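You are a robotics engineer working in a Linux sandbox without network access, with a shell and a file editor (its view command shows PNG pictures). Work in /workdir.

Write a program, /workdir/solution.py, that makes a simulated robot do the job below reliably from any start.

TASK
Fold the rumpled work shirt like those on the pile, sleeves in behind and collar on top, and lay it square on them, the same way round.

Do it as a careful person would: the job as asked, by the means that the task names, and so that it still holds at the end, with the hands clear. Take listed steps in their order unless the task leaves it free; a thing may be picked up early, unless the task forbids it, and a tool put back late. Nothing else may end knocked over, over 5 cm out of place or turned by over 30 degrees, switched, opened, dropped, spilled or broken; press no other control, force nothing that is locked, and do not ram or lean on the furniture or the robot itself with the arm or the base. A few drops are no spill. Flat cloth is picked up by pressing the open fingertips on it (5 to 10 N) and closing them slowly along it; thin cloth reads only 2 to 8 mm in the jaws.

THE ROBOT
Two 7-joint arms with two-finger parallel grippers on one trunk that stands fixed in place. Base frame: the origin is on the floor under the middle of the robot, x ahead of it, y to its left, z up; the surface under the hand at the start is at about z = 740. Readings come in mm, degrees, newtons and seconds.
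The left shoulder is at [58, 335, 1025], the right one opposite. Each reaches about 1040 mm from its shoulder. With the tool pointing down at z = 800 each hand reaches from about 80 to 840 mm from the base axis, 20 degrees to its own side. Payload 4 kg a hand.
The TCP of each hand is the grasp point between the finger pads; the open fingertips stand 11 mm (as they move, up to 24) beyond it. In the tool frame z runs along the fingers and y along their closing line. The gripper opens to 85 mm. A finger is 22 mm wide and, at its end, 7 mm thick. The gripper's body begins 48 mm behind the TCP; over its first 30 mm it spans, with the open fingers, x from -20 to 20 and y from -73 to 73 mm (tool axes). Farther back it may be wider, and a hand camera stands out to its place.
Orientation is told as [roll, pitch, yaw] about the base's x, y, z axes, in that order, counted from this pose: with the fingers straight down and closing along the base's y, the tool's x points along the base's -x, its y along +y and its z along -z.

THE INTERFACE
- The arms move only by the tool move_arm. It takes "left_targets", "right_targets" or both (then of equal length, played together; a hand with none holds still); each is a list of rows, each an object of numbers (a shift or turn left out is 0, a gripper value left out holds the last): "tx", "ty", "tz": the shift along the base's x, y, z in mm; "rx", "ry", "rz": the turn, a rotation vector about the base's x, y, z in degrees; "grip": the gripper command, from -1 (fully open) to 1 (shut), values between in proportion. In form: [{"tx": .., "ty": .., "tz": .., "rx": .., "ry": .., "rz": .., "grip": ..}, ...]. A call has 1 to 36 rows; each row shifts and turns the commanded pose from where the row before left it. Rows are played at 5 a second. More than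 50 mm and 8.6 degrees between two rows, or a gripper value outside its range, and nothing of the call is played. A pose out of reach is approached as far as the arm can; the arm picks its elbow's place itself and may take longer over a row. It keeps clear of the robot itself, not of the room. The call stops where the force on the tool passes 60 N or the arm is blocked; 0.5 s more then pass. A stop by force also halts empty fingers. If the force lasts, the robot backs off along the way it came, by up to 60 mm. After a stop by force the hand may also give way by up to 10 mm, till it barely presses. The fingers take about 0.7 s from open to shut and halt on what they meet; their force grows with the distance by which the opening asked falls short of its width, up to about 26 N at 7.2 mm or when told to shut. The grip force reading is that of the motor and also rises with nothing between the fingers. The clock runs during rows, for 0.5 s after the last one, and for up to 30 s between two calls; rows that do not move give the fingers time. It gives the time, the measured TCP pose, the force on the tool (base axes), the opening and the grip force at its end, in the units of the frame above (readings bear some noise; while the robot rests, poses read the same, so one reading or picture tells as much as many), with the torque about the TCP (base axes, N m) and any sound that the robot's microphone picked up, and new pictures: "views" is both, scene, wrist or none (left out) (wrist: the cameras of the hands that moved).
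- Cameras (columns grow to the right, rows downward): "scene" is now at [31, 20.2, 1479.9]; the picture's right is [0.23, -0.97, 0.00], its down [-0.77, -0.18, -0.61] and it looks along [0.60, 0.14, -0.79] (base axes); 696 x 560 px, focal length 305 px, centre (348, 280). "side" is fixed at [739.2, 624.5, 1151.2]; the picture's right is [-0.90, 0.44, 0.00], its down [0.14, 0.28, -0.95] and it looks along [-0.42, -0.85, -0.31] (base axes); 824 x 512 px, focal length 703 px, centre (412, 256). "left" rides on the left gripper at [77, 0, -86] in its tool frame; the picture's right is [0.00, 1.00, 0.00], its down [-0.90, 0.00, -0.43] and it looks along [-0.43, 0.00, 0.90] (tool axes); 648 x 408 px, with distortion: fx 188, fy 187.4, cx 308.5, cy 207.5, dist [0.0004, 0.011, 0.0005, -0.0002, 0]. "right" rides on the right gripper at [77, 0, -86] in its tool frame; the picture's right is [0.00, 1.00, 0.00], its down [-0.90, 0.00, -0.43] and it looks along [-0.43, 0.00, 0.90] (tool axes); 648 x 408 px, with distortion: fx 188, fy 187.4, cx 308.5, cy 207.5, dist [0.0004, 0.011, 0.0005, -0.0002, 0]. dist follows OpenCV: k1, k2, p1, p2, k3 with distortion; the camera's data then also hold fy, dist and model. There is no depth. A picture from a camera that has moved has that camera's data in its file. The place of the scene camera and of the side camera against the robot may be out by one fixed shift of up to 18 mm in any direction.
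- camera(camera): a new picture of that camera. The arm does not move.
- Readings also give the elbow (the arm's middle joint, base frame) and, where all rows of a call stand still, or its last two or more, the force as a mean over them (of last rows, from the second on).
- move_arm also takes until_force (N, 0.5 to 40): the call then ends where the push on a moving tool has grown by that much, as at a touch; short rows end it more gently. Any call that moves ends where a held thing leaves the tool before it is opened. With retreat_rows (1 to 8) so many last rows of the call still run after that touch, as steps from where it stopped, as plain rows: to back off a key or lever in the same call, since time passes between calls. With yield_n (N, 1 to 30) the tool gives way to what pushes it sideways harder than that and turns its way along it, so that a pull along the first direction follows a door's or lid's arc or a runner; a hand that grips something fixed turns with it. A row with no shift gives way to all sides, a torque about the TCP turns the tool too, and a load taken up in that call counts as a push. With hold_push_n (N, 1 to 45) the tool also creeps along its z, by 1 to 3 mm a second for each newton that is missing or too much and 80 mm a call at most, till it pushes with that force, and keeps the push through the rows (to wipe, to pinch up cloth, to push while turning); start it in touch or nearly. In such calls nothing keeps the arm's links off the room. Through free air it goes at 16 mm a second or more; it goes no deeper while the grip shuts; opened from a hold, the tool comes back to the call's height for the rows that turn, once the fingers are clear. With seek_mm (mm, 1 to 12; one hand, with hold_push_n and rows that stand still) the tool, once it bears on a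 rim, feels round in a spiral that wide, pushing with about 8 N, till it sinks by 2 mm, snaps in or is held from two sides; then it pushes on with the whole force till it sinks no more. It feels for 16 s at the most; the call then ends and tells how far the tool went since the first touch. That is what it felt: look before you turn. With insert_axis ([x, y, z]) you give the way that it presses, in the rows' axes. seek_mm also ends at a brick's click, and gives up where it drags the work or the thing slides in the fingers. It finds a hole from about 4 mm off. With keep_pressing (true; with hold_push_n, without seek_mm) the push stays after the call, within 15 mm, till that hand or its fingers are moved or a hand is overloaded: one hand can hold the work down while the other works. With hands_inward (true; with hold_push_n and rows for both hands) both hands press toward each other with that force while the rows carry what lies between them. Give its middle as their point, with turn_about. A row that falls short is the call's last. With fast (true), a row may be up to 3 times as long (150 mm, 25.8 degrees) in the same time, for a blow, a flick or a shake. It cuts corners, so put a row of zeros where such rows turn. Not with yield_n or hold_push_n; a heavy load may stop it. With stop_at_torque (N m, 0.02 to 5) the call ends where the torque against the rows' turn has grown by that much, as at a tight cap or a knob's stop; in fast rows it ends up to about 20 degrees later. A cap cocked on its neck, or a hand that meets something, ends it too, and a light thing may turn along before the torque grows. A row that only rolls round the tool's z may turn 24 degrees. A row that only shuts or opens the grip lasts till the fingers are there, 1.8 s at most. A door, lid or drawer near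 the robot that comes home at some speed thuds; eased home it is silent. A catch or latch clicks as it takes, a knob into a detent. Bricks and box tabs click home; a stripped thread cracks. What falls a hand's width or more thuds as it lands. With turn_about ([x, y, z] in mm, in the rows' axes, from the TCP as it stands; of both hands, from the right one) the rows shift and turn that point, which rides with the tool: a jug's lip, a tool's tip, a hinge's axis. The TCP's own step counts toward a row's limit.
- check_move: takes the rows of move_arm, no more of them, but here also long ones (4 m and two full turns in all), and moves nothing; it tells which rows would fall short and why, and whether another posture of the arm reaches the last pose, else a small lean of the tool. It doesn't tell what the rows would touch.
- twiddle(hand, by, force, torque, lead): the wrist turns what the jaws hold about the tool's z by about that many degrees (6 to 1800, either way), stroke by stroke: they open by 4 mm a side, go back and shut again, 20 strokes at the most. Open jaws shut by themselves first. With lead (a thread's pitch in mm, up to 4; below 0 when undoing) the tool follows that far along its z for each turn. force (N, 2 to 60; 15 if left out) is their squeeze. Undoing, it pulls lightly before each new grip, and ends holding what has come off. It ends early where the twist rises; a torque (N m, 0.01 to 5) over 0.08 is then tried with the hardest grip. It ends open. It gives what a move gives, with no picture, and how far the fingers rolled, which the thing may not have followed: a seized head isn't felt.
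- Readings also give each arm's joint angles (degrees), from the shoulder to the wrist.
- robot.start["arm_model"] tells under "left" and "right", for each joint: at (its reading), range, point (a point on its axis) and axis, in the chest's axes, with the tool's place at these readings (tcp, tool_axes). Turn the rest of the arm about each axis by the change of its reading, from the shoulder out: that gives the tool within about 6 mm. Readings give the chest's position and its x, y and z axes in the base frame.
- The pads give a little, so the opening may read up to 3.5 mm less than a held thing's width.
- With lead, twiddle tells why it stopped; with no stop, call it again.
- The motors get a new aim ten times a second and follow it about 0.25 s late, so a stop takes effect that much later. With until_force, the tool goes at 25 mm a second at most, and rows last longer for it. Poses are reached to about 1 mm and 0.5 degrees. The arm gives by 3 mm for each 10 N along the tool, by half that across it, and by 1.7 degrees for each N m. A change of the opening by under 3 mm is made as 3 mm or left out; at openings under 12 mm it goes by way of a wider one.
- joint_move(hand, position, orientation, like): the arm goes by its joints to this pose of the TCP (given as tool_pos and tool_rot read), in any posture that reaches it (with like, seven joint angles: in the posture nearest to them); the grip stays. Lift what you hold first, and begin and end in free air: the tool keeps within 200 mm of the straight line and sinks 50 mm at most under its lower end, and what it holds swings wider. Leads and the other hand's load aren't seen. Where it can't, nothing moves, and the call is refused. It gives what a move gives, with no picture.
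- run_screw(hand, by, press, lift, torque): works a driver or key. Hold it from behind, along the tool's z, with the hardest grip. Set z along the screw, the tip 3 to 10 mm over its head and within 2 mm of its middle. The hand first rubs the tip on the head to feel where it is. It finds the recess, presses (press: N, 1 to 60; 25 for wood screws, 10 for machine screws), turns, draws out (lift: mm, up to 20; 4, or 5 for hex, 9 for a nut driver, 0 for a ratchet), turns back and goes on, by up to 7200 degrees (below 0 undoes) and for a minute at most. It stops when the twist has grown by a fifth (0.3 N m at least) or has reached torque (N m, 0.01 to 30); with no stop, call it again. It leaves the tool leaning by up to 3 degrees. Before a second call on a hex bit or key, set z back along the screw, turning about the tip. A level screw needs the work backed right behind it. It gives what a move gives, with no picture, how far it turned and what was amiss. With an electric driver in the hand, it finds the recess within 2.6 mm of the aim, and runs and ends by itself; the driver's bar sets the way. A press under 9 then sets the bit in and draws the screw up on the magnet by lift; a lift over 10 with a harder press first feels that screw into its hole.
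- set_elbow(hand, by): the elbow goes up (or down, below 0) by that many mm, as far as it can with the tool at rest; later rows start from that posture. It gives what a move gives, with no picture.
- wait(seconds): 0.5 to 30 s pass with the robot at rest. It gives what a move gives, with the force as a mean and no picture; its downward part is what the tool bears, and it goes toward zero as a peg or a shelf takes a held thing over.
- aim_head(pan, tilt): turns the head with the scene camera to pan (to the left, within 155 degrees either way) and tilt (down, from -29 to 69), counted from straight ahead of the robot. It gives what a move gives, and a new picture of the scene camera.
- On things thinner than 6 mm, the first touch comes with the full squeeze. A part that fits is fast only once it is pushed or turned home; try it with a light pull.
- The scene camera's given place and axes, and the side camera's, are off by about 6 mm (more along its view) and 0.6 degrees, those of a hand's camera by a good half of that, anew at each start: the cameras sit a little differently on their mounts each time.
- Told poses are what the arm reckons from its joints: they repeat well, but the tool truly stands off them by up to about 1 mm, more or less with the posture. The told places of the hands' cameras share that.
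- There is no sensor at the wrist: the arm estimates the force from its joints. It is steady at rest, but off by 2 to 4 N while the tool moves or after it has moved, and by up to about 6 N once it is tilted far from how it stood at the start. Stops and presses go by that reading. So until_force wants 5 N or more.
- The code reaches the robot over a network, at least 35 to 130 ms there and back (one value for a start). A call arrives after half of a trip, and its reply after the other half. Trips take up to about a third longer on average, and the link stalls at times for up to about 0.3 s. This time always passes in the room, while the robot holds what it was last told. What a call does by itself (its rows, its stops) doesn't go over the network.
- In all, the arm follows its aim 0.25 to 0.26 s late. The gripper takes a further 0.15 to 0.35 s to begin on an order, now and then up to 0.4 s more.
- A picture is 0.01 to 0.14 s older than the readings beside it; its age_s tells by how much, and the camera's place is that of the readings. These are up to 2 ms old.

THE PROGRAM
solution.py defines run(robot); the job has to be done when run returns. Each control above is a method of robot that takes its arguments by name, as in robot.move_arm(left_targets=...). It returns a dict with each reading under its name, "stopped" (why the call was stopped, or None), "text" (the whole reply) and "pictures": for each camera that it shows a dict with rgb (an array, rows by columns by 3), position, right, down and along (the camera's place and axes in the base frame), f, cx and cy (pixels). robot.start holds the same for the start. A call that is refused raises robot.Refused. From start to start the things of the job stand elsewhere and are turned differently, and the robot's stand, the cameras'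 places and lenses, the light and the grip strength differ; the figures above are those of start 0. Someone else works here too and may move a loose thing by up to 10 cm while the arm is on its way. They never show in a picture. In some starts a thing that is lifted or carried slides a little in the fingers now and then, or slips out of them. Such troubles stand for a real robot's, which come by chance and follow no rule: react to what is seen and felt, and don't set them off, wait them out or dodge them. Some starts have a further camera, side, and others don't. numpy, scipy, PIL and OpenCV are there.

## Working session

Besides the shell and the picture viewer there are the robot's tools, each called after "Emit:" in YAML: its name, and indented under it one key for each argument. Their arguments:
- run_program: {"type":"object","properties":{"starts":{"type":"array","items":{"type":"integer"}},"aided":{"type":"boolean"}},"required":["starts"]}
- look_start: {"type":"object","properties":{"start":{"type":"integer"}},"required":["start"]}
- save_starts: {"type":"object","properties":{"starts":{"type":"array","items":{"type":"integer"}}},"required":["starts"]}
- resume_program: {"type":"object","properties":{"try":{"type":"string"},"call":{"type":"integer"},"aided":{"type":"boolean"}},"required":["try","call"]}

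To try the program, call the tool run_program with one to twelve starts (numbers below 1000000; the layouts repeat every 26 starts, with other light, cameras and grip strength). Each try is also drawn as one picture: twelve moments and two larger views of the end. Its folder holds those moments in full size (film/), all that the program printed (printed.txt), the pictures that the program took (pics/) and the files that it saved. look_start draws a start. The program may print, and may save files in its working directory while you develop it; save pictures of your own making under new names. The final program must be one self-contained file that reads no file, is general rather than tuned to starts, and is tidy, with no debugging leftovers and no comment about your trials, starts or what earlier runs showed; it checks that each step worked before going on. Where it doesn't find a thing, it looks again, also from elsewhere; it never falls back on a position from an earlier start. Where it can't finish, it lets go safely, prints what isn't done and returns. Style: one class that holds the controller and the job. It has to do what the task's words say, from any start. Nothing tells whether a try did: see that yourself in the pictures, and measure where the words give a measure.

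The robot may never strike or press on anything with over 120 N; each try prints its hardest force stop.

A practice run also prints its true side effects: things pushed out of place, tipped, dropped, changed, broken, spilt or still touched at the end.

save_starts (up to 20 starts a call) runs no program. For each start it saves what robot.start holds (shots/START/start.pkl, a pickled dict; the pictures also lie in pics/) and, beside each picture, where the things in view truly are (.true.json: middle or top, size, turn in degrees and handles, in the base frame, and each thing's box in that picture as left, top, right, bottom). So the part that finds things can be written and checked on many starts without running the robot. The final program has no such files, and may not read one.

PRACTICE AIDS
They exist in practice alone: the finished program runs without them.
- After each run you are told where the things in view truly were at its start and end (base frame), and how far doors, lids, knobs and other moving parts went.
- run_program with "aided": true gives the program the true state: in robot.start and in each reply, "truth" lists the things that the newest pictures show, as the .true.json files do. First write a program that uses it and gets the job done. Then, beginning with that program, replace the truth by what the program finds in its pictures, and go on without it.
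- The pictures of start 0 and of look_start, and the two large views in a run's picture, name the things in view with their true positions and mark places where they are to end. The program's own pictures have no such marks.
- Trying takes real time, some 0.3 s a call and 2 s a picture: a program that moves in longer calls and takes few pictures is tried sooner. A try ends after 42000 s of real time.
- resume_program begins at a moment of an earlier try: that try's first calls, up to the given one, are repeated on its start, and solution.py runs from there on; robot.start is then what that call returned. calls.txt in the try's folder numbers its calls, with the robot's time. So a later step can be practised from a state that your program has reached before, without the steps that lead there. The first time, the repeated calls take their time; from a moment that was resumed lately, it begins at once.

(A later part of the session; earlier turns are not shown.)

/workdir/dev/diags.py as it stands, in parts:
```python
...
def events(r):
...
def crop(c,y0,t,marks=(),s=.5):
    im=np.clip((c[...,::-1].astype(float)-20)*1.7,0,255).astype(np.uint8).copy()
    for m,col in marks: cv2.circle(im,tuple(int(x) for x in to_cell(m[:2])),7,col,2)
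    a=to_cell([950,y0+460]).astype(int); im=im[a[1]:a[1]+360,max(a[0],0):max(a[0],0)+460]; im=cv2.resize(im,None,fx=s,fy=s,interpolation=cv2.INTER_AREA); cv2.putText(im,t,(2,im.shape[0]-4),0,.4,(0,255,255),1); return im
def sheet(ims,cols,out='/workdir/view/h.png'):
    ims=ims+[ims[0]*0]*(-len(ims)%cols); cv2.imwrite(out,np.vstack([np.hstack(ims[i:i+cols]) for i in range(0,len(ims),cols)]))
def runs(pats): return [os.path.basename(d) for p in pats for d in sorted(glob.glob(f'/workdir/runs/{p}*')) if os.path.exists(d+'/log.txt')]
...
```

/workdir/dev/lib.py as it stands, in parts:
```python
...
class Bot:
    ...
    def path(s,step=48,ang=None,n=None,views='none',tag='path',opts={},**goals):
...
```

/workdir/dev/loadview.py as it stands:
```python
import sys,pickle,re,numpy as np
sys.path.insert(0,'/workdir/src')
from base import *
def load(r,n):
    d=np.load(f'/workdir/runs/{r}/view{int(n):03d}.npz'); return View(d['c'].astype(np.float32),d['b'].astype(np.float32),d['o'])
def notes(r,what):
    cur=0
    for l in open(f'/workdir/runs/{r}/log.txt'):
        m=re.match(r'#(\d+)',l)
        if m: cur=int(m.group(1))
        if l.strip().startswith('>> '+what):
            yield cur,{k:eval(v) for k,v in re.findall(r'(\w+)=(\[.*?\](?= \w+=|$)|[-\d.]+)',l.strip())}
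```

View /workdir/view/first.png

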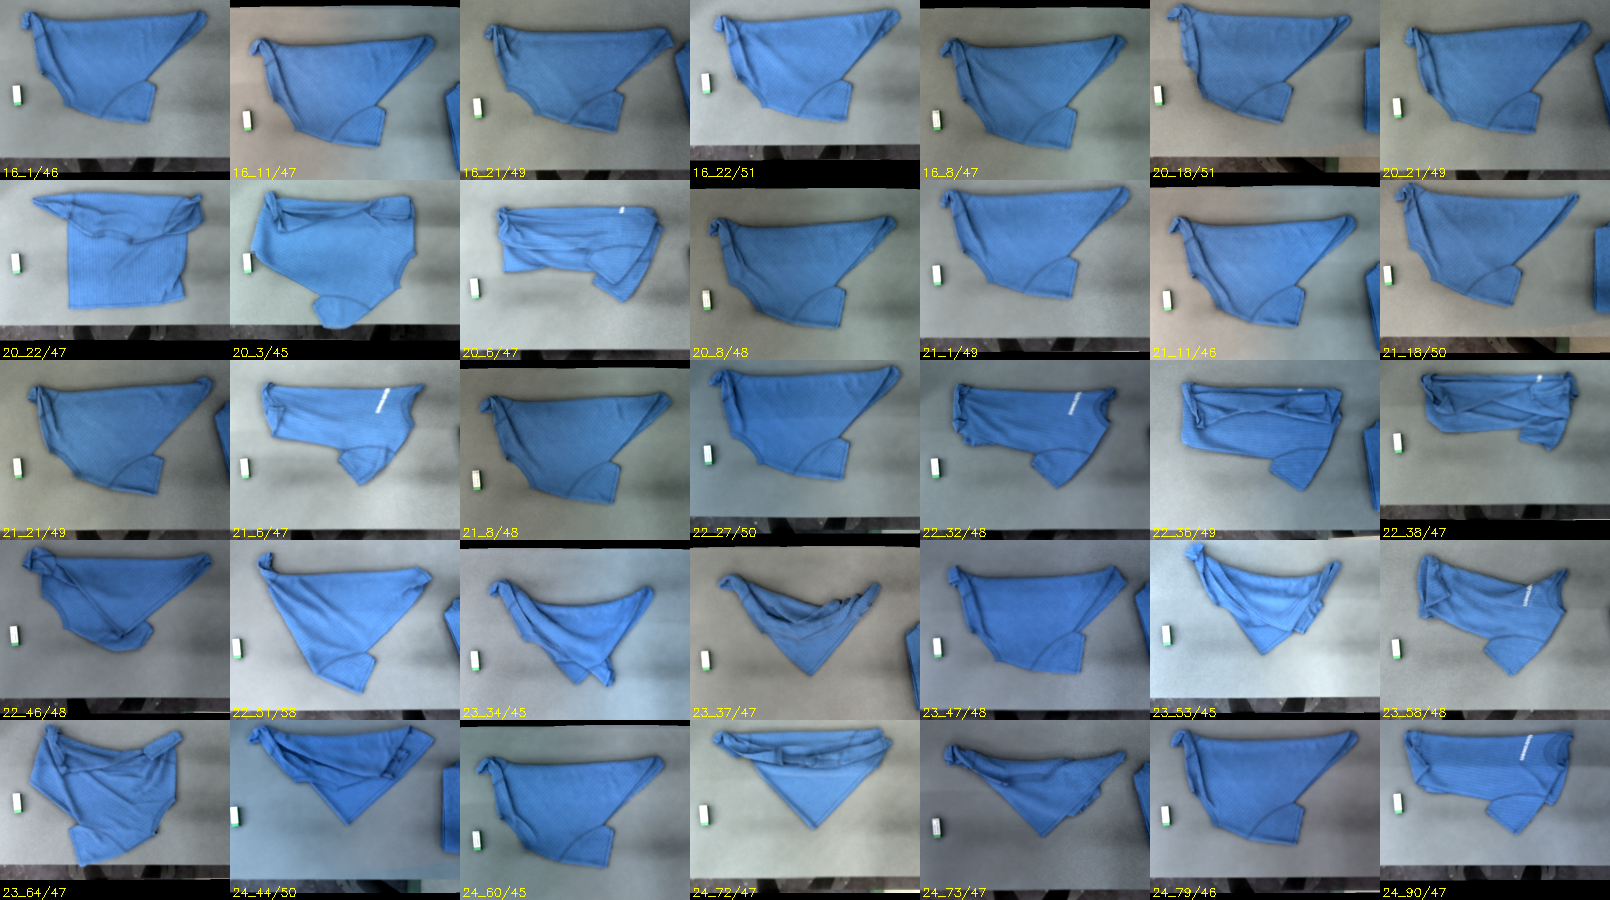

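View /workdir/view/later.png

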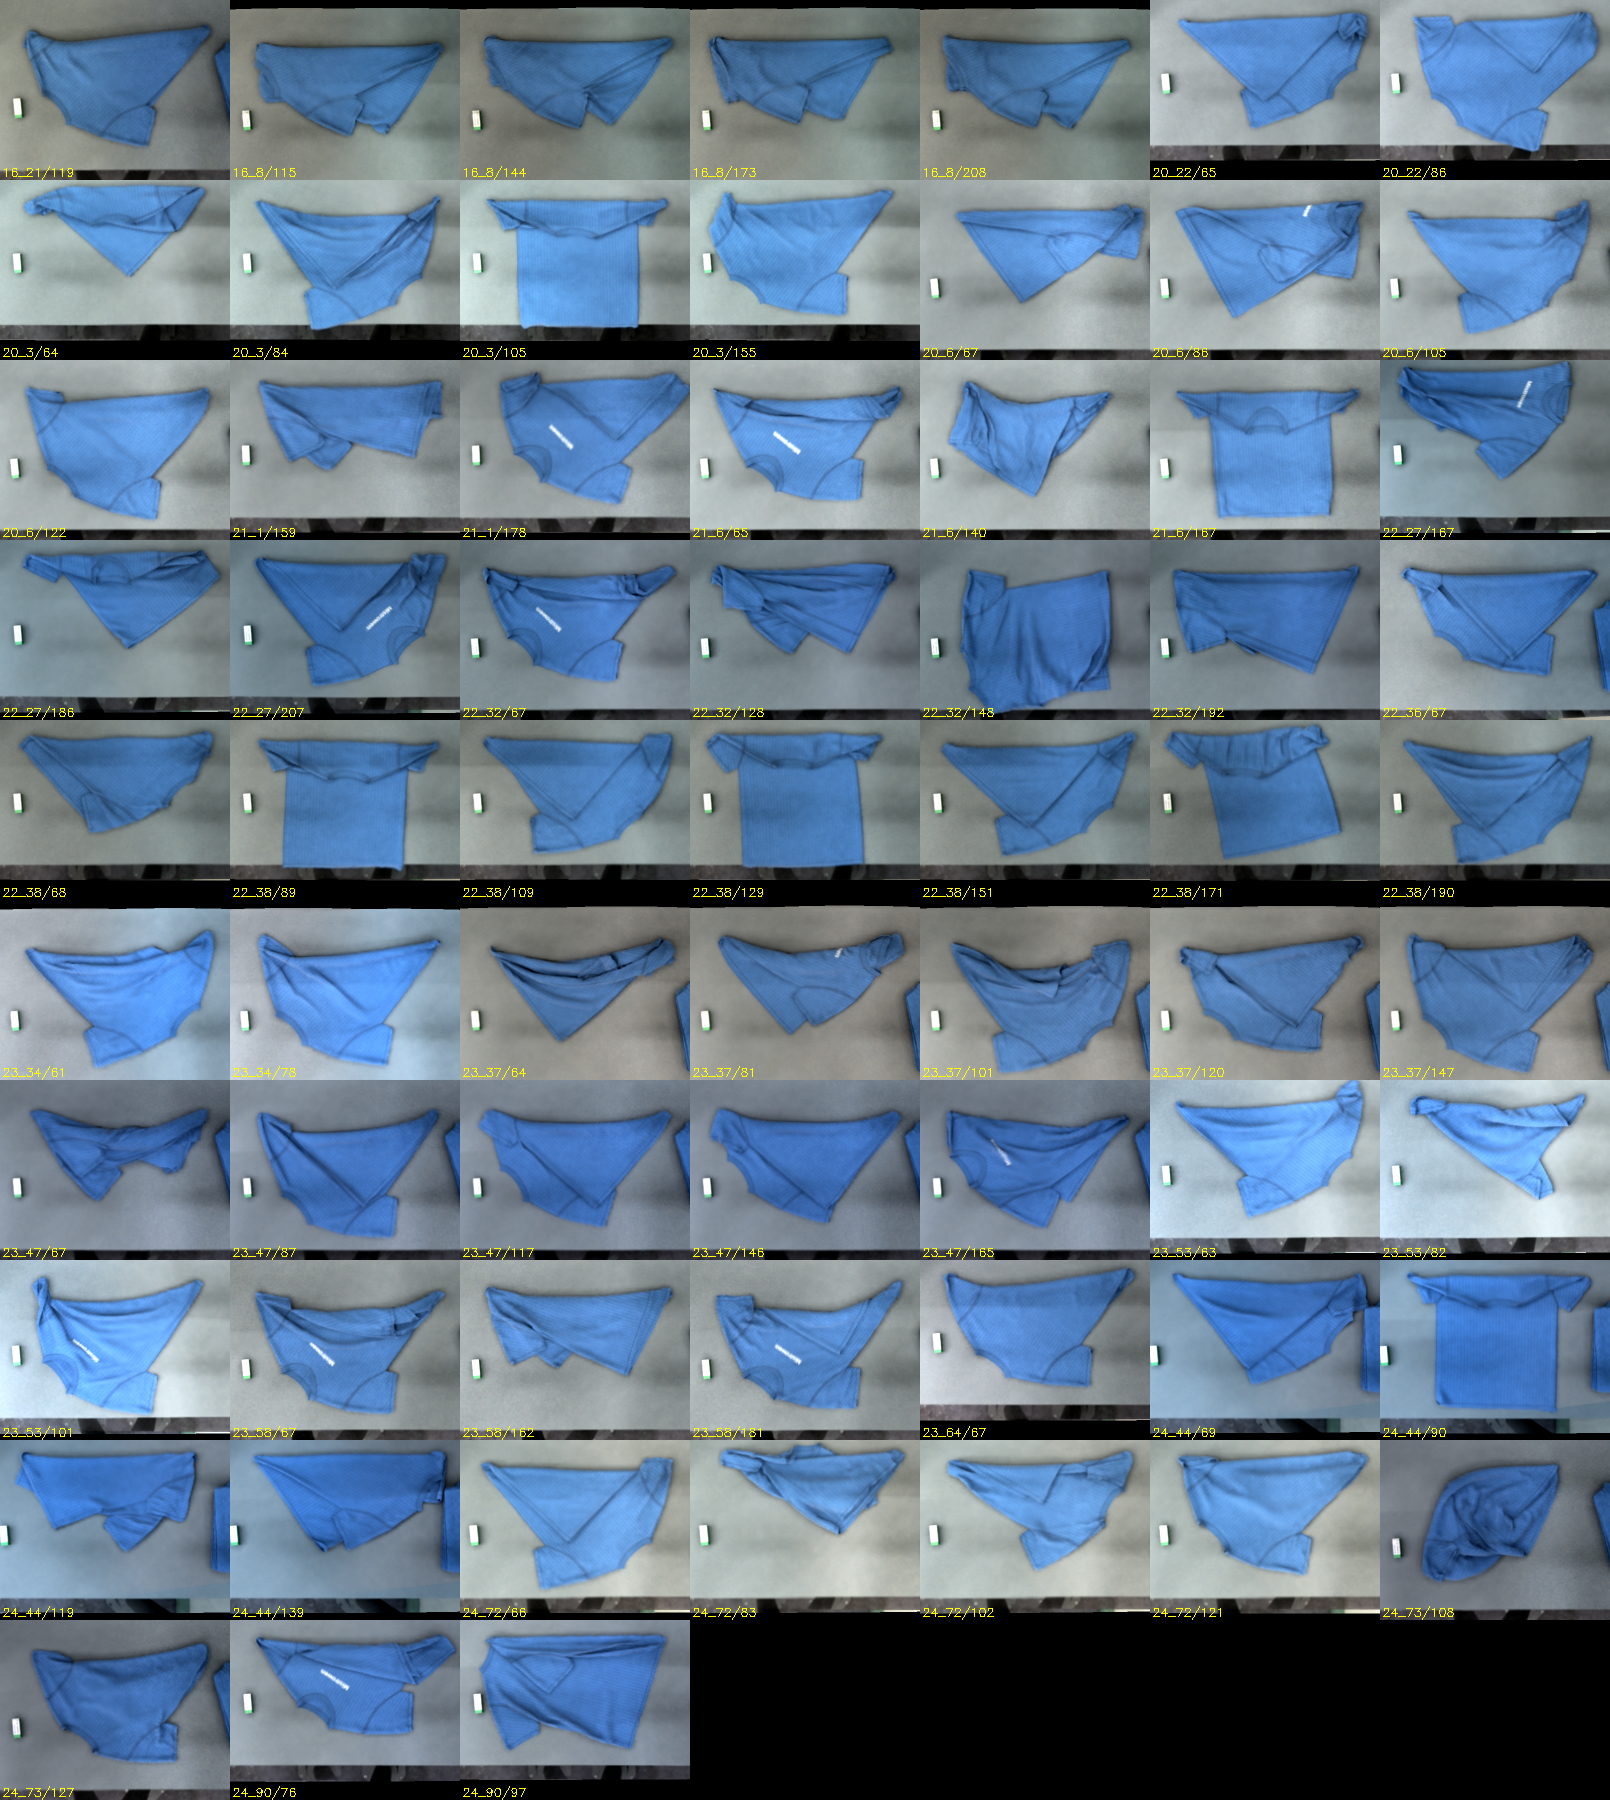

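```bash
cd /workdir; cat > dev/sides.py <<'E'
import sys; sys.path.insert(0,'/workdir/dev')
from diags import *
ims=[]
for r in runs(sys.argv[1:]):
    E=events(r); last=None
    for e in E:
        if e['kind']!='S': continue
        if last!=e['before']: ims.append(crop(load(r,e['before']).colours,e['mid'],f"FROM {r[1:3]}_{r[9:]}/{e['before']}",s=.55))
        ims.append(crop(load(r,e['after']).colours,e['mid'],f"   -> {e['after']}",s=.55)); last=e['after']
print(len(ims)); sheet(ims,7)
E
python dev/sides.py 023 024; python dev/stk.py 024_start60 024_start79 >/dev/null; cp view/h.png view/s60.png;  python dev/sides.py 023 024
```

```text
42
42
```

View /workdir/view/h.png

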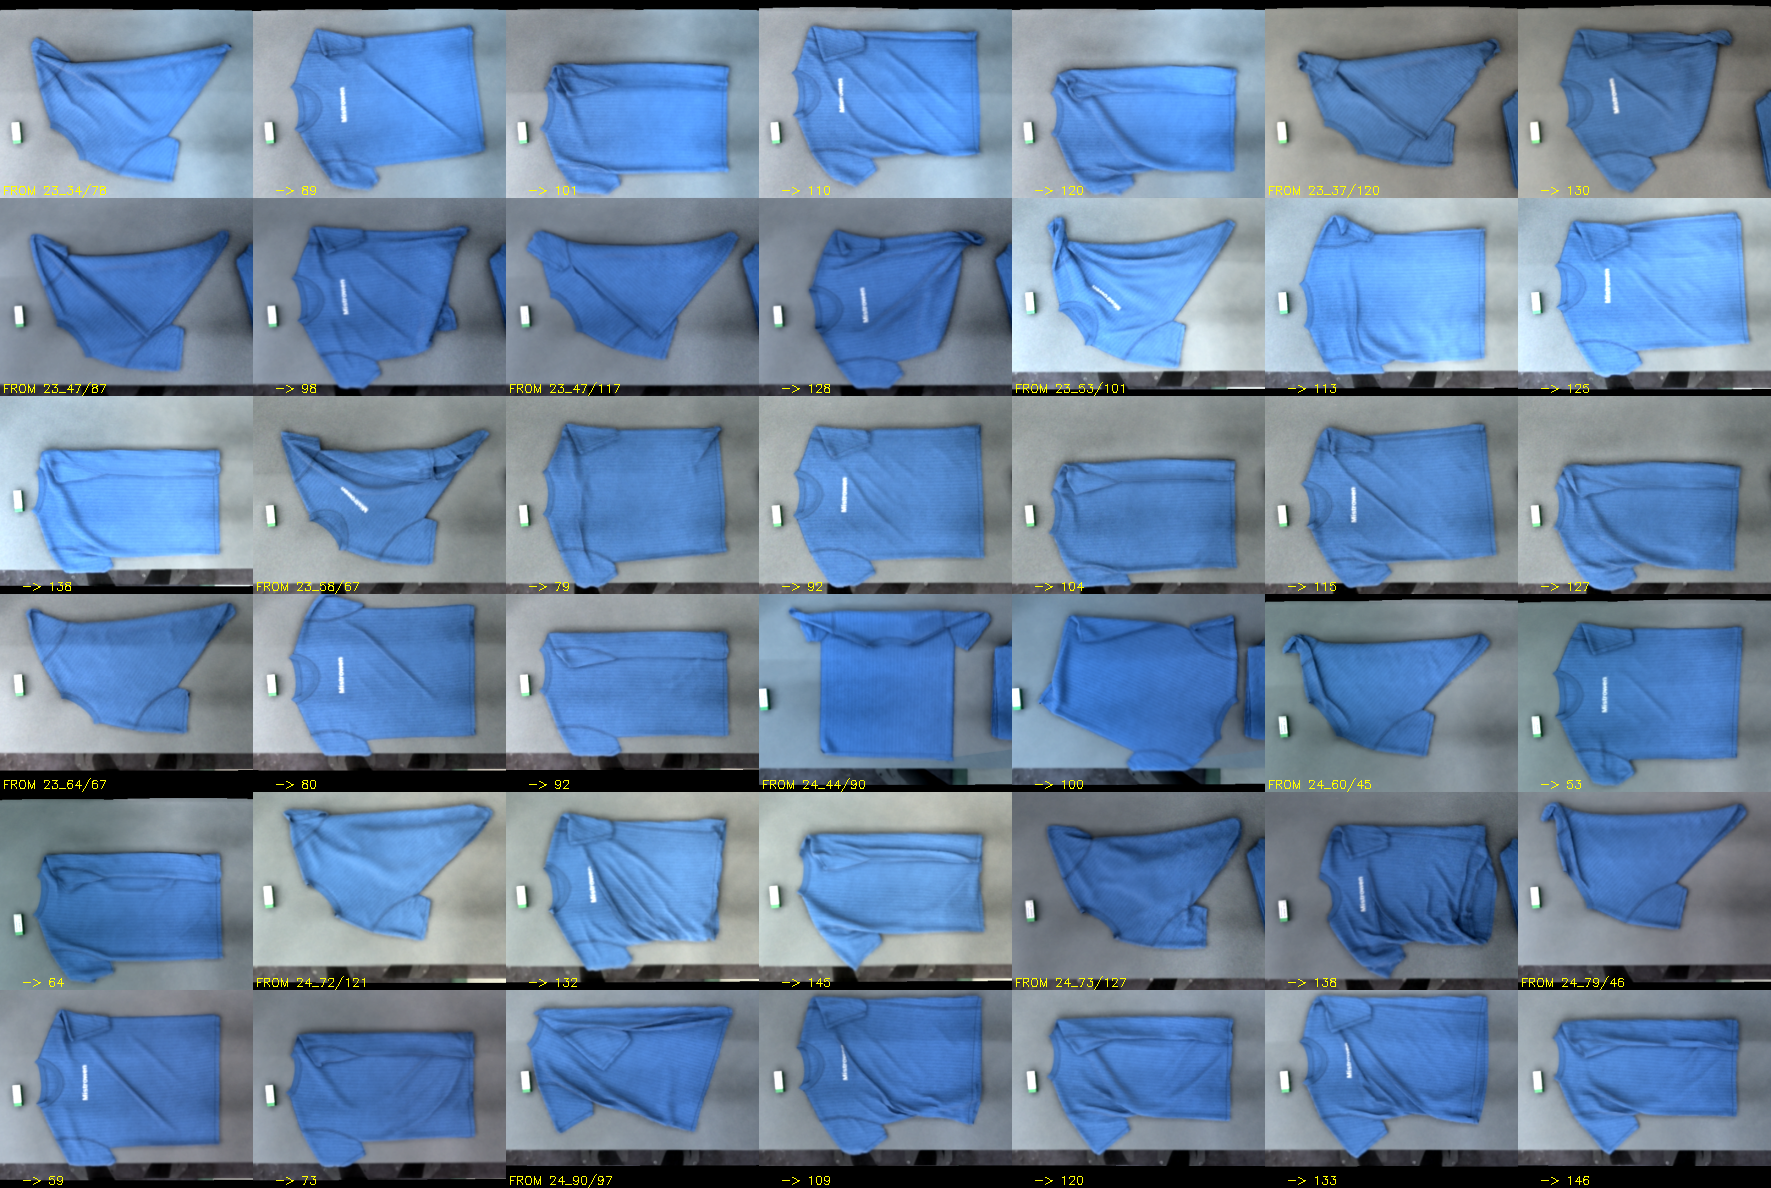

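View /workdir/view/s60.png

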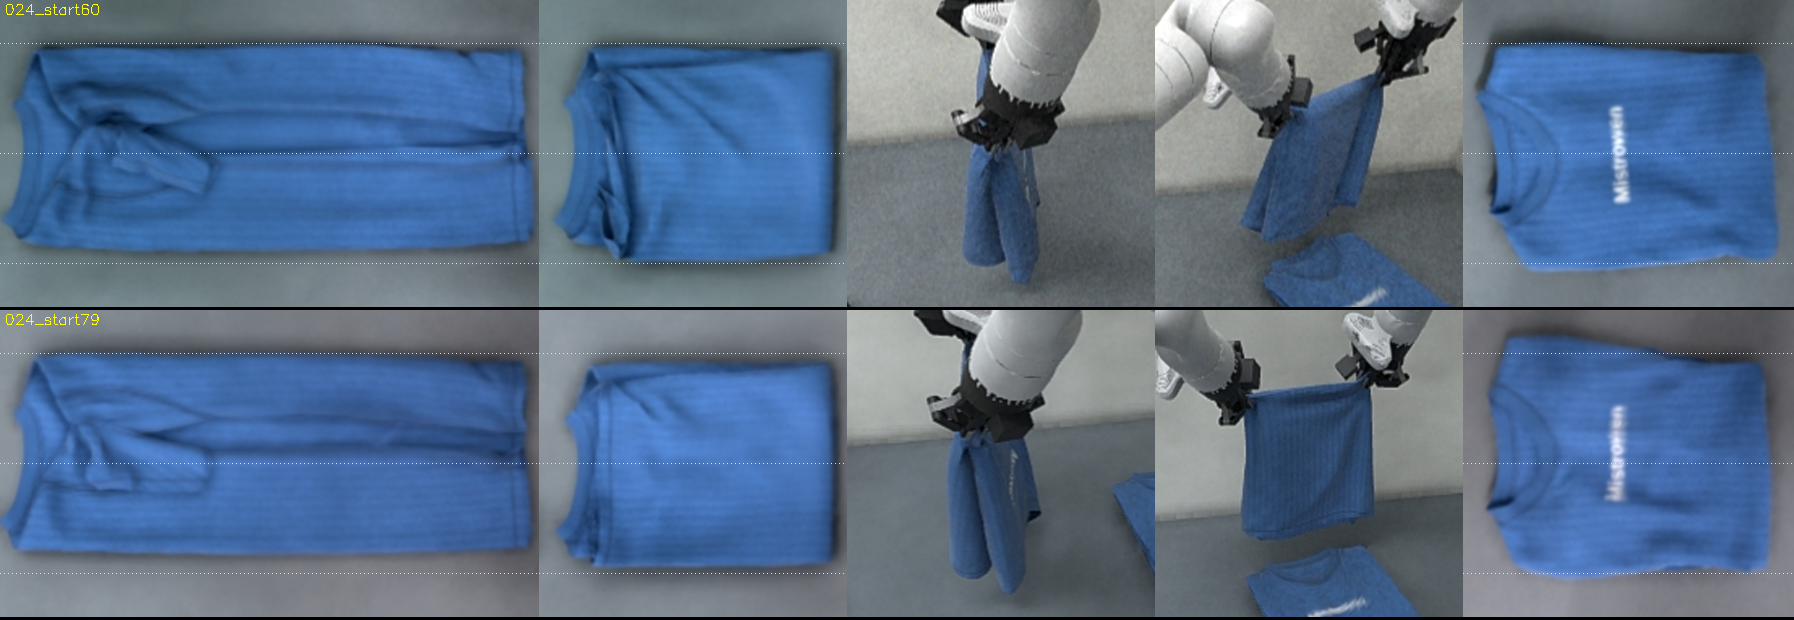

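```bash
cd /workdir; diff <(sed -n '/def lay(/,/def put_down/p;/def lay_by_side/,/def open_pose/p' dev/base_023.py) <(sed -n '/def lay(/,/def put_down/p;/def lay_by_side/,/def open_pose/p' src/base.py); for r in 023_start64 024_start90 024_start72 024_start60 024_start79 023_start34; do echo $r; grep -h '>> ws' runs/$r/log.txt; grep -A5 '>> lay held' runs/$r/log.txt | grep -E 'held|lay<lay_by|flat' | cut -c1-170; done
```

```text
16c16
<         descent = (15, travel - 20), (0.8 * travel, 0.22 * travel)
---
>         self.carry(way((15, travel - 20), (0.8 * travel, 0.22 * travel), (travel, 8 if turn_back is None else 16)), ease=1)
18d17
<             self.carry(way(*descent, (travel, 8)), ease=1)
20,24d18
<             return
<         targets = {hand: ends[hand] - (back, 0) for hand, back in zip(HANDS, turn_back)}
<         if self.variant == 1:
<             self.carry(way(*descent, (travel, 16)), ease=1)
<             self.fold_over(ends, targets, 0.0)
26,28c20,21
<             self.carry(way(*descent, (travel - 45, 85)), ease=1)
<             self.carry({hand: [above((ends[hand] - (45, 0) + xy) / 2, 62), above(xy, 16)] for hand, xy in targets.items()}, step=36, ease=1)
<         self.release({"left": np.array([-16.0, 8.0]), "right": np.array([-16.0, -8.0])})
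---
>             self.fold_over(ends, {hand: ends[hand] - (back, 0) for hand, back in zip(HANDS, turn_back)})
>             self.release({"left": np.array([-16.0, 8.0]), "right": np.array([-16.0, -8.0])})
40,41c33,35
<         hem = self.middle - 330
<         ends = {"left": np.array([self.axis + 208, hem + span]), "right": np.array([self.axis + 208, hem])}
---
>         # Before the last fold, the whole of the near sleeve has to lie on the table.
>         far, hem = max(self.edge + (556 if fold else 512), 803.0), self.middle - 330
>         ends = {"left": np.array([far, hem + span]), "right": np.array([far, hem])}
44c38
<         return [ends["right"] + [30, -15]]
---
>         return list(ends.values())
023_start64
   >> ws edge=370.0 middle=68.0 axis=675.0 room=877.5
   >> lay held=[[-252.5, 558.5], [-245.6, 47.7]] span=550.0 fold=0.0 back=[165.0, 148.0]
#75 [183.9|2498] lay<lay_by_side(14) L[253, 288, 1397] w2.9 t39 F3 j3,7:1,19 R[252, -263, 1398] w2.9 t39 F3 j3,7:0,-44 
#76 [188.7|2627] lay<lay_by_side(21) L[884, 288, 750] w2.9 t19 F3 j3,7:8,33 R[883, -262, 747] w2.9 t19 F5 j3,7:19,-15 
   >> lay held=[[-253.7, 562.8], [-228.5, 19.5]] span=562.0 fold=1.0 back=[165.0, 148.0]
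#87 [212.8|2858] lay<lay_by_side(11) L[254, 300, 1397] w2.9 t39 F2 j3,7:0,-58 R[254, -262, 1398] w2.4 t39 F4 j3,7:0,-67 
#88 [217.6|2974] lay<lay_by_side(21) L[882, 300, 755] w2.9 t20 F1 j3,7:16,-38 R[883, -262, 755] w2.4 t19 F3 j3,7:13,-45 
024_start90
   >> ws edge=370.0 middle=72.0 room=888.7
   >> lay held=[[-251.4, 559.4], [-228.0, 24.2]] span=562.0 fold=0.0 back=[174.0, 160.0]
#104 [250.9|3694] lay<lay_by_side(12) L[253, 304, 1397] w3.2 t39 F1 j3,7:0,-42 R[253, -258, 1397] w3.2 t39 F2 j3,7:0,-92 
#105 [255.8|3837] lay<lay_by_side(21) L[882, 304, 749] w3.2 t19 F4 j3,7:15,-24 R[883, -259, 749] w3.2 t20 F5 j3,7:34,-48 
   >> lay held=[[-239.0, 543.9], [-225.1, 34.0]] span=562.0 fold=1.0 back=[174.0, 160.0]
#114 [276.9|4089] lay<lay_by_side(11) L[297, 305, 1396] w2.6 t36 F1 j3,7:3,-50 R[297, -259, 1397] w2.6 t36 F2 j3,7:4,-86 
#115 [281.8|4209] lay<lay_by_side(21) L[925, 304, 757] w2.6 t27 F3 j3,7:19,-27 R[927, -257, 756] w2.6 t28 F2 j3,7:22,-56 
   >> lay held=[[-251.4, 560.4], [-228.5, 19.9]] span=562.0 fold=0.0 back=[178.8, 166.8]
#128 [306.4|4504] lay<lay_by_side(11) L[253, 305, 1397] w5.1 t39 F2 j3,7:0,-58 R[253, -258, 1397] w2.6 t39 F0 j3,7:0,-73 
#129 [311.4|4662] lay<lay_by_side(21) L[883, 303, 750] w4.8 t19 F5 j3,7:28,-27 R[883, -258, 749] w2.6 t20 F1 j3,7:17,-45 
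   >> lay held=[[-240.9, 549.1], [-226.0, 30.0]] span=562.0 fold=1.0 back=[178.8, 166.8]
#140 [334.9|4941] lay<lay_by_side(11) L[298, 304, 1397] w3.8 t36 F2 j3,7:4,-54 R[298, -258, 1396] w3.2 t36 F2 j3,7:4,-80 
#141 [339.9|5052] lay<lay_by_side(21) L[926, 304, 755] w3.8 t28 F3 j3,7:23,-29 R[926, -258, 756] w3.2 t28 F1 j3,7:18,-54 
024_start72
   >> ws edge=320.0 middle=-90.0 room=867.3
   >> lay held=[[-255.9, 563.2], [-226.4, 8.8]] span=550.0 fold=0.0 back=[174.0, 160.0]
#127 [303.7|4914] lay<lay_by_side(14) L[240, 130, 1397] w3.1 t35 F2 j3,7:-4,82 R[240, -420, 1398] w2.8 t40 F2 j3,7:0,-3 
#128 [308.5|5021] lay<lay_by_side(21) L[832, 131, 748] w3.1 t15 F2 j3,7:-3,107 R[832, -420, 749] w2.8 t10 F3 j3,7:13,-4 
   >> lay held=[[-242.1, 531.6], [-222.9, 50.0]] span=562.0 fold=1.0 back=[174.0, 160.0]
#139 [335.4|5354] lay<lay_by_side(11) L[246, 142, 1396] w2.8 t35 F1 j3,7:5,-84 R[247, -419, 1397] w4.5 t39 F2 j3,7:0,-53 
#140 [341.0|5474] lay<lay_by_side(21) L[876, 141, 758] w2.8 t21 F1 j3,7:30,-34 R[876, -420, 755] w4.5 t19 F2 j3,7:23,-43 
024_start60
   >> ws edge=224.0 middle=18.0 room=924.7
   >> lay held=[[-248.5, 557.7], [-241.0, 47.3]] span=550.0 fold=0.0 back=[174.0, 160.0]
#49 [127.5|1434] lay<lay_by_side(13) L[240, 237, 1398] w2.9 t39 F2 j3,7:1,93 R[240, -312, 1399] w3.3 t42 F4 j3,7:0,-34 
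#50 [132.4|1623] lay<lay_by_side(21) L[801, 238, 748] w2.9 t6 F2 j3,7:10,117 R[803, -312, 747] w3.3 t5 F3 j3,7:13,-19 
   >> lay held=[[-252.6, 560.9], [-228.1, 24.3]] span=562.0 fold=1.0 back=[174.0, 160.0]
#59 [154.7|1997] lay<lay_by_side(11) L[240, 250, 1396] w2.4 t39 F1 j3,7:0,-67 R[240, -313, 1397] w2.0 t41 F2 j3,7:-2,-69 
#60 [159.8|2184] lay<lay_by_side(21) L[802, 249, 757] w2.4 t6 F1 j3,7:25,-30 R[803, -311, 757] w2.0 t6 F1 j3,7:25,-40 
024_start79
   >> ws edge=322.0 middle=12.0 room=874.0
   >> lay held=[[-249.2, 558.2], [-234.4, 26.8]] span=550.0 fold=0.0 back=[174.0, 160.0]
#53 [133.8|1585] lay<lay_by_side(14) L[239, 231, 1397] w2.2 t39 F2 j3,7:1,102 R[241, -318, 1398] w2.2 t42 F1 j3,7:-1,-28 
#54 [138.6|1756] lay<lay_by_side(21) L[834, 232, 748] w2.2 t12 F4 j3,7:-1,114 R[834, -318, 748] w2.2 t10 F2 j3,7:21,-5 
   >> lay held=[[-254.5, 559.8], [-228.6, 15.7]] span=562.0 fold=1.0 back=[174.0, 160.0]
#67 [164.1|2163] lay<lay_by_side(11) L[249, 245, 1397] w2.2 t38 F2 j3,7:0,-62 R[249, -318, 1396] w2.2 t40 F1 j3,7:0,-61 
#68 [169.2|2307] lay<lay_by_side(21) L[877, 243, 755] w2.2 t20 F1 j3,7:25,-22 R[878, -317, 755] w2.2 t19 F0 j3,7:18,-40 
023_start34
   >> ws edge=218.0 middle=10.0 axis=595.0 room=915.3
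   >> lay held=[[-256.9, 563.1], [-226.8, 11.0]] span=550.0 fold=0.0 back=[165.0, 148.0]
#84 [213.8|2863] lay<lay_by_side(13) L[240, 230, 1398] w2.4 t38 F2 j3,7:0,76 R[240, -321, 1397] w3.6 t41 F2 j3,7:-4,-34 
#85 [218.6|2983] lay<lay_by_side(21) L[803, 231, 748] w2.4 t6 F3 j3,7:41,129 R[804, -320, 749] w3.6 t5 F4 j3,7:37,7 
   >> lay held=[[-257.4, 566.3], [-229.4, 13.1]] span=562.0 fold=1.0 back=[165.0, 148.0]
#96 [249.4|3332] lay<lay_by_side(11) L[240, 242, 1397] w2.4 t39 F2 j3,7:0,-79 R[239, -320, 1397] w2.9 t41 F1 j3,7:0,-51 
#97 [253.9|3427] lay<lay_by_side(19) L[758, 242, 825] w2.4 t1 F1 j3,7:34,-31 R[759, -320, 825] w2.9 t0 F1 j3,7:14,-35 
#98 [255.7|3475] lay<lay_by_side(5) L[637, 241, 757] w2.4 t0 F3 j3,7:32,-21 R[655, -320, 757] w2.9 t0 F1 j3,7:13,-30 
   >> lay held=[[-263.0, 574.2], [-229.4, 14.1]] span=567.1 fold=0.0 back=[185.9, 170.1]
#106 [279.0|3793] lay<lay_by_side(11) L[240, 248, 1397] w3.1 t39 F3 j3,7:0,-80 R[240, -319, 1396] w2.9 t41 F2 j3,7:-1,-60 
#107 [283.8|3901] lay<lay_by_side(21) L[802, 247, 749] w3.1 t5 F4 j3,7:37,-30 R[802, -320, 748] w2.9 t5 F3 j3,7:20,-37 
   >> lay held=[[-257.5, 566.2], [-229.4, 14.9]] span=562.0 fold=1.0 back=[185.9, 170.1]
#115 [301.8|4152] lay<lay_by_side(11) L[240, 243, 1398] w2.4 t39 F3 j3,7:0,-73 R[239, -320, 1396] w2.4 t41 F2 j3,7:-2,-59 
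#116 [306.9|4268] lay<lay_by_side(19) L[757, 242, 826] w2.4 t1 F2 j3,7:25,-36 R[758, -320, 826] w2.4 t0 F2 j3,7:22,-35 
#117 [309.5|4329] lay<lay_by_side(6) L[618, 242, 755] w2.4 t0 F1 j3,7:25,-26 R[634, -321, 756] w2.4 t0 F2 j3,7:22,-26 
```

```bash
cd /workdir; for d in runs/01[6-9]* runs/02*; do if grep -q '>> placed' $d/log.txt 2>/dev/null; then echo $d; grep -E '>> (sides|package|placed|stack)' $d/log.txt | sed -E 's/ (pose|held|stops)=\[[^a-z]*//g; s/, /,/g; s/\.[0-9]+//g' | cut -c1-210; fi; done; cat dev/stk.py
```

```text
runs/016_start1
   >> sides edges=[[-239,140],[-239,149],[-244,148],[-313,134],[-309,112]] neck=[-5,656]
   >> sides edges=[[-135,124],[-144,130],[-140,131],[-135,118],[-123,98]] neck=[-14,653]
   >> package edges=[[-135,134],[-134,130],[-133,125],[-128,118]] ends=[[315,606],[312,683],[311,661],[318,676],[323,614]]
   >> stacksides=[-134,134] length=367
   >> placed edges=[[-145,128],[-145,137],[-133,133]] ends=[[-185,180],[-187,190],[-184,192],[-176,197],[-175,188]] print=[-19,32]
runs/016_start11
   >> sides edges=[[-231,127],[-231,136],[-236,139],[-309,140],[-288,136]] neck=[1,656]
   >> sides edges=[[-135,119],[-151,130],[-144,133],[-133,134],[-118,130]] neck=[0,656]
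   >> package edges=[[-141,141],[-142,139],[-140,138],[-134,132]] ends=[[314,630],[313,677],[311,665],[318,678],[321,657]]
   >> stacksides=[-138,141] length=363
   >> placed edges=[[-141,138],[-157,134],[-155,137]] ends=[[-190,183],[-187,196],[-182,197],[-177,199],[-174,174]] print=[-6,19]
runs/016_start21
   >> sides edges=[[-231,135],[-232,144],[-241,149],[-346,144],[-277,139]] neck=[-2,652]
   >> sides edges=[[-127,131],[-138,140],[-139,145],[-139,138],[-127,133]] neck=[-6,652]
   >> package edges=[[-141,143],[-142,141],[-138,138],[-131,140]] ends=[[304,656],[305,680],[300,656],[300,668],[303,653]]
   >> stacksides=[-123,140] top=[354,369] length=377
   >> placed edges=[[-130,127],[-156,131],[-134,136]] ends=[[-169,176],[-171,201],[-193,187],[-177,189],[-174,153]] print=[-43,50]
runs/016_start22
   >> sides edges=[[-239,153],[-239,157],[-241,155],[-319,150],[-300,140]] neck=[0,653]
   >> sides edges=[[-127,144],[-131,153],[-136,151],[-134,144],[-128,134]] neck=[-1,654]
   >> package edges=[[-138,152],[-140,148],[-140,139],[-137,135]] ends=[[318,665],[316,682],[315,665],[320,676],[323,652]]
   >> stacksides=[-144,145] length=367
   >> placed edges=[[-143,242],[-146,245],[-135,249]] ends=[[-191,175],[-191,193],[-183,186],[-176,191],[-170,176]] print=[17,23]
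runs/020_start18
   >> sidespose=[647,112,92] edges=[[-228,141],[-230,152],[-243,157],[-315,156],[-309,138]] neck=[-2,658]
   >> sidespose=[647,112,92] edges=[[-136,135],[-140,145],[-141,155],[-141,153],[-137,134]] neck=[-10,656]
   >> packageedges=[[-150,144],[-148,146],[-147,147],[-142,148],[-140,142],[-135,133],[-135,130]] ends=[[10,334],[7,346],[-1,326],[-6,337],[-6,314]] neck=[-10,327]
   >> stackheld=[[129,27],[-132,44]] hang=304
   >> placed edges=[[-145,152],[-146,145],[-150,154],[-157,156],[-138,155]] ends=[[-196,155],[-194,177],[-189,166],[-184,177],[-183,160]] print=[13,-10] slant=-1 creases=0
runs/020_start21
   >> sidespose=[595,-376,91] edges=[[-239,141],[-241,155],[-244,161],[-326,152],[-298,136]] neck=[-0,646]
   >> sidespose=[595,-376,91] edges=[[-135,137],[-141,151],[-142,157],[-138,147],[-132,130]] neck=[-4,646]
   >> packageedges=[[-147,145],[-145,145],[-145,145],[-145,145],[-142,142],[-142,140],[-138,136]] ends=[[5,343],[3,342],[-0,316],[-4,331],[-4,303]] neck=[5,317]
   >> stackheld=[[128,27],[-130,40]] hang=297
   >> placed edges=[[-151,156],[-152,152],[-154,156],[-153,162],[-137,169]] ends=[[-186,150],[-189,174],[-182,164],[-177,175],[-176,161]] print=[9,0] slant=-0 creases=0
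runs/020_start22
   >> sidespose=[687,-401,91] edges=[[-224,149],[-230,148],[-233,149],[-314,142],[-275,130]] neck=[0,647]
   >> sidespose=[687,-401,91] edges=[[-152,143],[-156,142],[-147,139],[-136,138],[-125,126]] neck=[-1,647]
   >> packageedges=[[-146,147],[-148,149],[-146,145],[-146,143],[-144,139],[-142,139],[-142,149]] ends=[[-5,328],[-7,352],[0,330],[4,348],[6,328]] neck=[2,332]
   >> stackheld=[[132,41],[-131,27]] hang=307
   >> placed edges=[[-150,143],[-156,141],[-164,150],[-163,150],[-164,136]] ends=[[-190,177],[-188,175],[-183,188],[-181,191],[-182,174]] print=[-38,17] slant=3 creases=0
runs/020_start8
   >> sidespose=[590,-324,87] edges=[[-240,158],[-241,167],[-243,166],[-337,157],[-294,132]] neck=[-2,658]
   >> sidespose=[590,-324,87] edges=[[-114,150],[-121,159],[-122,160],[-120,149],[-110,124]] neck=[-9,658]
   >> packageedges=[[-139,140],[-140,138],[-140,140],[-138,140],[-138,134],[-134,131],[-130,133]] ends=[[9,328],[6,350],[-1,323],[-4,333],[-2,324]] neck=[-1,323]
   >> stackheld=[[123,29],[-123,41]] hang=305
   >> placed edges=[[-139,149],[-140,151],[-147,153],[-146,157],[-137,157]] ends=[[-193,152],[-192,177],[-187,167],[-176,181],[-175,167]] print=[20,-3] slant=4 creases=0
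runs/021_start11
   >> sidesstops=[98,42]edges=[[-236,131],[-236,139],[-239,142],[-317,140],[-292,137]] neck=[-0,663]
   >> sidesstops=[55,48]edges=[[-104,125],[-114,133],[-125,134],[-137,134],[-138,133]] neck=[-3,661]
   >> packageedges=[[-129,132],[-131,132],[-135,134],[-135,134],[-135,134],[-135,135],[-136,135]] ends=[[1,323],[-1,331],[-1,322],[2,334],[4,314]] neck=[-11,320]
   >> stackheld=[[112,36],[-114,32]] hang=289
   >> placed edges=[[-135,131],[-137,133],[-149,139],[-152,143],[-152,145]] ends=[[-174,158],[-172,182],[-171,171],[-171,184],[-169,159]] print=[1,1] slant=-1 creases=0
runs/021_start18
   >> sidesstops=[98,42]edges=[[-240,119],[-239,124],[-239,132],[-312,131],[-291,130]] neck=[7,658]
   >> sidesstops=[68,61]edges=[[-132,107],[-139,116],[-143,124],[-140,127],[-135,126]] neck=[1,656]
   >> packageedges=[[-134,136],[-133,133],[-134,132],[-132,132],[-129,133],[-131,132],[-131,128]] ends=[[-3,331],[-3,353],[-2,335],[4,354],[7,334]] neck=[-3,335]
   >> stackheld=[[107,44],[-116,30]] hang=309
   >> placed edges=[[-140,129],[-134,133],[-133,138],[-137,148],[-137,144]] ends=[[-173,163],[-174,185],[-182,173],[-184,188],[-185,166]] print=[-10,12] slant=-1 creases=0
runs/021_start21
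   >> sidesstops=[98,42]edges=[[-240,140],[-240,145],[-244,148],[-334,146],[-296,135]] neck=[0,655]
   >> sidesstops=[48,42]edges=[[-118,132],[-124,141],[-128,142],[-124,142],[-118,133]] neck=[-3,654]
   >> packageedges=[[-134,135],[-136,135],[-136,137],[-138,137],[-136,137],[-134,133],[-132,127]] ends=[[6,332],[2,344],[-2,320],[-4,329],[-2,315]] neck=[-1,320]
   >> stackheld=[[118,31],[-117,37]] hang=299
   >> placed edges=[[-140,140],[-140,141],[-156,152],[-161,159],[-153,158]] ends=[[-182,150],[-182,173],[-177,166],[-177,188],[-175,169]] print=[-2,1] slant=1 creases=0
runs/021_start8
   >> sidesstops=[98,42]edges=[[-241,123],[-238,123],[-243,130],[-338,124],[-289,120]] neck=[1,657]
   >> sidesstops=[71,62]edges=[[-129,113],[-130,117],[-139,124],[-142,122],[-142,118]] neck=[-2,656]
   >> packageedges=[[-131,132],[-132,131],[-131,131],[-130,130],[-128,129],[-127,128],[-126,129]] ends=[[3,347],[1,356],[-4,337],[-1,333],[-2,329]] neck=[-1,334]
   >> stackheld=[[114,30],[-114,36]] hang=313
   >> placed edges=[[-131,139],[-146,141],[-157,148],[-162,149],[-157,142]] ends=[[-201,153],[-195,177],[-184,168],[-176,181],[-175,172]] print=[-2,-38] slant=2 creases=0
runs/022_start36
   >> sidesstops=[86,24]edges=[[-235,99],[-236,99],[-239,100],[-329,97],[-320,101]] neck=[3,664]
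   >> sidesstops=[116,51]edges=[[-226,110],[-224,116],[-221,123],[-333,124],[-272,136]] neck=[5,655]
   >> sidesstops=[69,45]edges=[[-121,102],[-130,106],[-145,117],[-146,120],[-150,134]] neck=[3,655]
   >> packageedges=[[-123,126],[-127,127],[-131,130],[-136,132],[-140,134],[-139,140],[-136,142]] ends=[[-16,318],[-10,344],[-0,334],[11,344],[15,331]] neck=[12,331]
   >> stackheld=[[106,50],[-107,19]] hang=305
   >> placed edges=[[-134,129],[-136,130],[-146,147],[-148,142],[-148,139]] ends=[[-184,158],[-188,177],[-198,168],[-202,179],[-202,155]] print=[-31,-13] slant=1 creases=0
runs/022_start46
   >> sidesstops=[86,24]edges=[[-230,85],[-235,88],[-233,102],[-320,103],[-300,113]] neck=[1,663]
   >> sidesstops=[114,54]edges=[[-239,114],[-236,126],[-236,128],[-311,128],[-306,131]] neck=[2,665]
   >> sidesstops=[68,37]edges=[[-113,102],[-123,112],[-131,114],[-137,114],[-144,123]] neck=[-4,664]
   >> packageedges=[[-120,126],[-123,126],[-124,127],[-133,128],[-144,131],[-128,136],[-127,134]] ends=[[4,308],[3,345],[-2,326],[-1,328],[-2,304]] neck=[6,325]
   >> stackheld=[[106,32],[-104,37]] hang=300
   >> placed edges=[[-130,130],[-132,126],[-144,136],[-155,139],[-154,133]] ends=[[-185,151],[-187,175],[-179,165],[-175,175],[-174,153]] print=[-13,-19] slant=1 creases=0
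runs/022_start51
   >> sidesstops=[86,24]edges=[[-232,86],[-238,106],[-240,122],[-334,125],[-288,116]] neck=[-2,653]
   >> sidesstops=[68,56]edges=[[-120,78],[-128,98],[-136,112],[-142,119],[-138,112]] neck=[-4,653]
   >> packageedges=[[-127,125],[-125,127],[-126,131],[-133,131],[-137,129],[-139,131],[-117,129]] ends=[[-2,304],[-0,338],[-0,328],[0,330],[2,324]] neck=[20,325]
   >> stackheld=[[108,45],[-109,41]] hang=293
   >> placed edges=[[-129,133],[-138,123],[-157,137],[-162,150],[-155,139]] ends=[[-194,151],[-205,175],[-190,167],[-185,180],[-184,158]] print=[-26,-27] slant=13 creases=0
runs/023_start34
   >> sidesstops=[52,42]error=[16,14] edges=[[-128,132],[-135,140],[-135,147],[-139,147],[-135,152]] neck=[-0,648]
   >> packageedges=[[-143,146],[-146,147],[-146,143],[-146,143],[-146,146],[-143,146],[-141,144]] ends=[[0,326],[-2,343],[-2,327],[2,338],[4,320]] neck=[-9,327]
   >> stackheld=[[130,38],[-125,32]] hang=300
   >> placed edges=[[-152,141],[-155,138],[-164,139],[-158,143],[-148,139]] ends=[[-175,169],[-175,185],[-176,186],[-175,188],[-172,171]] print=[-27,14] slant=2 creases=0
runs/023_start64
   >> sidesstops=[62,52]error=[9,11] edges=[[-129,120],[-139,125],[-148,126],[-143,123],[-130,121]] neck=[-9,658]
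   >> packageedges=[[-138,138],[-137,137],[-135,136],[-134,133],[-133,132],[-130,131],[-127,130]] ends=[[-3,329],[-2,343],[-2,335],[3,347],[8,332]] neck=[-12,334]
   >> stackheld=[[119,36],[-118,30]] hang=310
   >> placed edges=[[-144,136],[-138,149],[-136,161],[-138,166],[-145,170]] ends=[[-171,170],[-170,185],[-175,182],[-177,186],[-177,174]] print=[3,9] slant=-4 creases=0
runs/024_start60
   >> sidesstops=[3,-31]error=[-5,-4] edges=[[-115,132],[-121,138],[-123,142],[-123,136],[-119,138]] neck=[-4,650]
   >> packageedges=[[-130,135],[-133,135],[-137,135],[-138,136],[-138,138],[-138,140],[-135,139]] ends=[[2,336],[0,355],[-0,334],[0,344],[-1,323]] neck=[-6,334]
   >> stackheld=[[117,32],[-114,34]] hang=312
   >> placed edges=[[-134,129],[-139,131],[-146,137],[-149,143],[-150,144]] ends=[[-193,154],[-191,179],[-186,173],[-176,196],[-174,177]] print=[-2,12] slant=3 creases=0
runs/024_start79
   >> sidesstops=[11,-30]error=[-13,-11] edges=[[-109,130],[-113,139],[-114,141],[-113,140],[-111,142]] neck=[-1,650]
   >> packageedges=[[-128,131],[-130,129],[-130,130],[-131,130],[-131,130],[-130,131],[-132,131]] ends=[[0,340],[0,352],[-0,329],[0,334],[2,320]] neck=[-11,330]
   >> stackheld=[[113,35],[-111,33]] hang=311
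   >> placed edges=[[-138,131],[-136,139],[-140,151],[-147,162],[-140,165]] ends=[[-180,156],[-183,172],[-183,170],[-176,179],[-174,173]] print=[12,15] slant=-0 creases=0
# stk.py RUN... : half folded, strip, package, scene pictures of the stack carry, placed
import sys; sys.path.insert(0,'/workdir/dev')
from folds import *
rows=[]
def tv(r,n,pose,a0,a1,w=200):
    A,B=np.meshgrid(np.arange(w,-w,-1.3),np.arange(a1,a0,-1.3),indexing='ij'); xy=place(np.array(pose),np.dstack([A,B]).reshape(-1,2)).reshape(A.shape+(2,))
    o=top(r,n,xy)
    for c in(143,0,-143): o[int((w-c)/1.3),::4]=(0,255,255)
    return o
for a in sys.argv[1:]:
    r,_,i=a.partition('/'); i=int(i or -1); sc=scenes(r); S=sorted(glob.glob(f'/workdir/runs/{r}/pics/*_scene.png'))[1:]
    n,k=list(notes(r,'stack'))[i]; ns,ks=[x for x in notes(r,'sides') if x[0]<n][-1]; npk,kp=[x for x in notes(r,'package') if x[0]<n][-1]
    ims=[tv(r,ns,ks['pose'],-20,680),tv(r,npk,kp['pose'],-20,380)]
    tips={int(m.group(1)):(np.array(eval(m.group(2)))+eval(m.group(3)))/2 for m in (re.match(r'#(\d+).*L\[(.*?)\].*R\[(.*?)\]',l) for l in open(f'/workdir/runs/{r}/log.txt')) if m}
    for c in [x for x in sc if x>n and sc[x][1]=='stack'][:2]:
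        f=S[sc[c][0]]; j=json.load(open(f[:-4]+'.json')); pic={q:np.array(j[q],float) for q in('position','right','down','along')}; pic.update(f=j['f'],cx=j['cx'],cy=j['cy'])
        u,v,_=project(pic,(tips[c]-[0,0,130])[None]); im=cv2.getRectSubPix(cv2.imread(f),(190,190),(float(u[0]),float(v[0]))); ims.append(cv2.resize(np.clip(im*1.4,0,255).astype(np.uint8),(308,308),interpolation=cv2.INTER_CUBIC))
    pl=[x for x in notes(r,'placed') if x[0]>n]
    if pl: pose=[x for x in notes(r,'pile pose') if x[0]<=pl[0][0]][-1][1]['pose']; ims.append(tv(r,pl[0][0],pose,-215,215))
    cv2.putText(ims[0],a,(4,14),0,.5,(0,255,255),1); rows.append(np.hstack([i[:307] for i in ims]))
W=max(x.shape[1] for x in rows); cv2.imwrite('/workdir/view/h.png',np.vstack([np.pad(x,((0,3),(0,W-x.shape[1]),(0,0))) for x in rows]))
```

```bash
cd /workdir; ls runs/024_start60 runs/024_start60/film; f=$(ls runs/024_start60/pics/*.true.json 2>/dev/null | tail -1); echo $f; [ -n "$f" ] && cat $f | head -c 2500; echo; tail -c 2500 runs/024_start60/printed.txt; cat shots/0/pics/*scene.true.json | head -c 2500
```

```text
runs/024_start60:
calls.txt
film
film.png
log.txt
pics
printed.txt
solution.py
state017.pkl
state030.pkl
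state045.pkl
state053.pkl
state064.pkl
state071.pkl
state080.pkl
state105.pkl
state112.pkl
state121.pkl
view017.npz
view030.npz
view045.npz
view053.npz
view064.npz
view071.npz
view080.npz
view105.npz
view112.npz
view121.npz

runs/024_start60/film:
00_0s.png
01_27s.png
02_50s.png
03_68s.png
04_91s.png
05_112s.png
06_132s.png
07_160s.png
08_192s.png
09_228s.png
10_259s.png
11_309s.png


{"time_s": 0.0, "things": [{"name": "rumpled work shirt", "centre": [594.0, 103.0, 785.0], "corners": [[677.0, 164.0, 831.0], [516.0, 180.0, 741.0], [456.0, 24.0, 742.0], [670.0, -22.0, 741.0]], "top_z": 873.0, "own_corners": [[593.0, 115.0, 795.0], [513.0, 74.0, 741.0], [569.0, 113.0, 741.0], [622.0, -19.0, 741.0]], "lies_open": 0.13, "neck": [598.0, 65.0, 744.0], "box": [330, 242, 410, 328]}, {"name": "boxed cell", "centre": [568.0, 505.0, 750.0], "size": [74.0, 26.0, 21.0], "yaw": 5.0, "tilt": 0, "foot_top_z": [740.0, 761.0], "box": [230, 254, 248, 277]}]}
```

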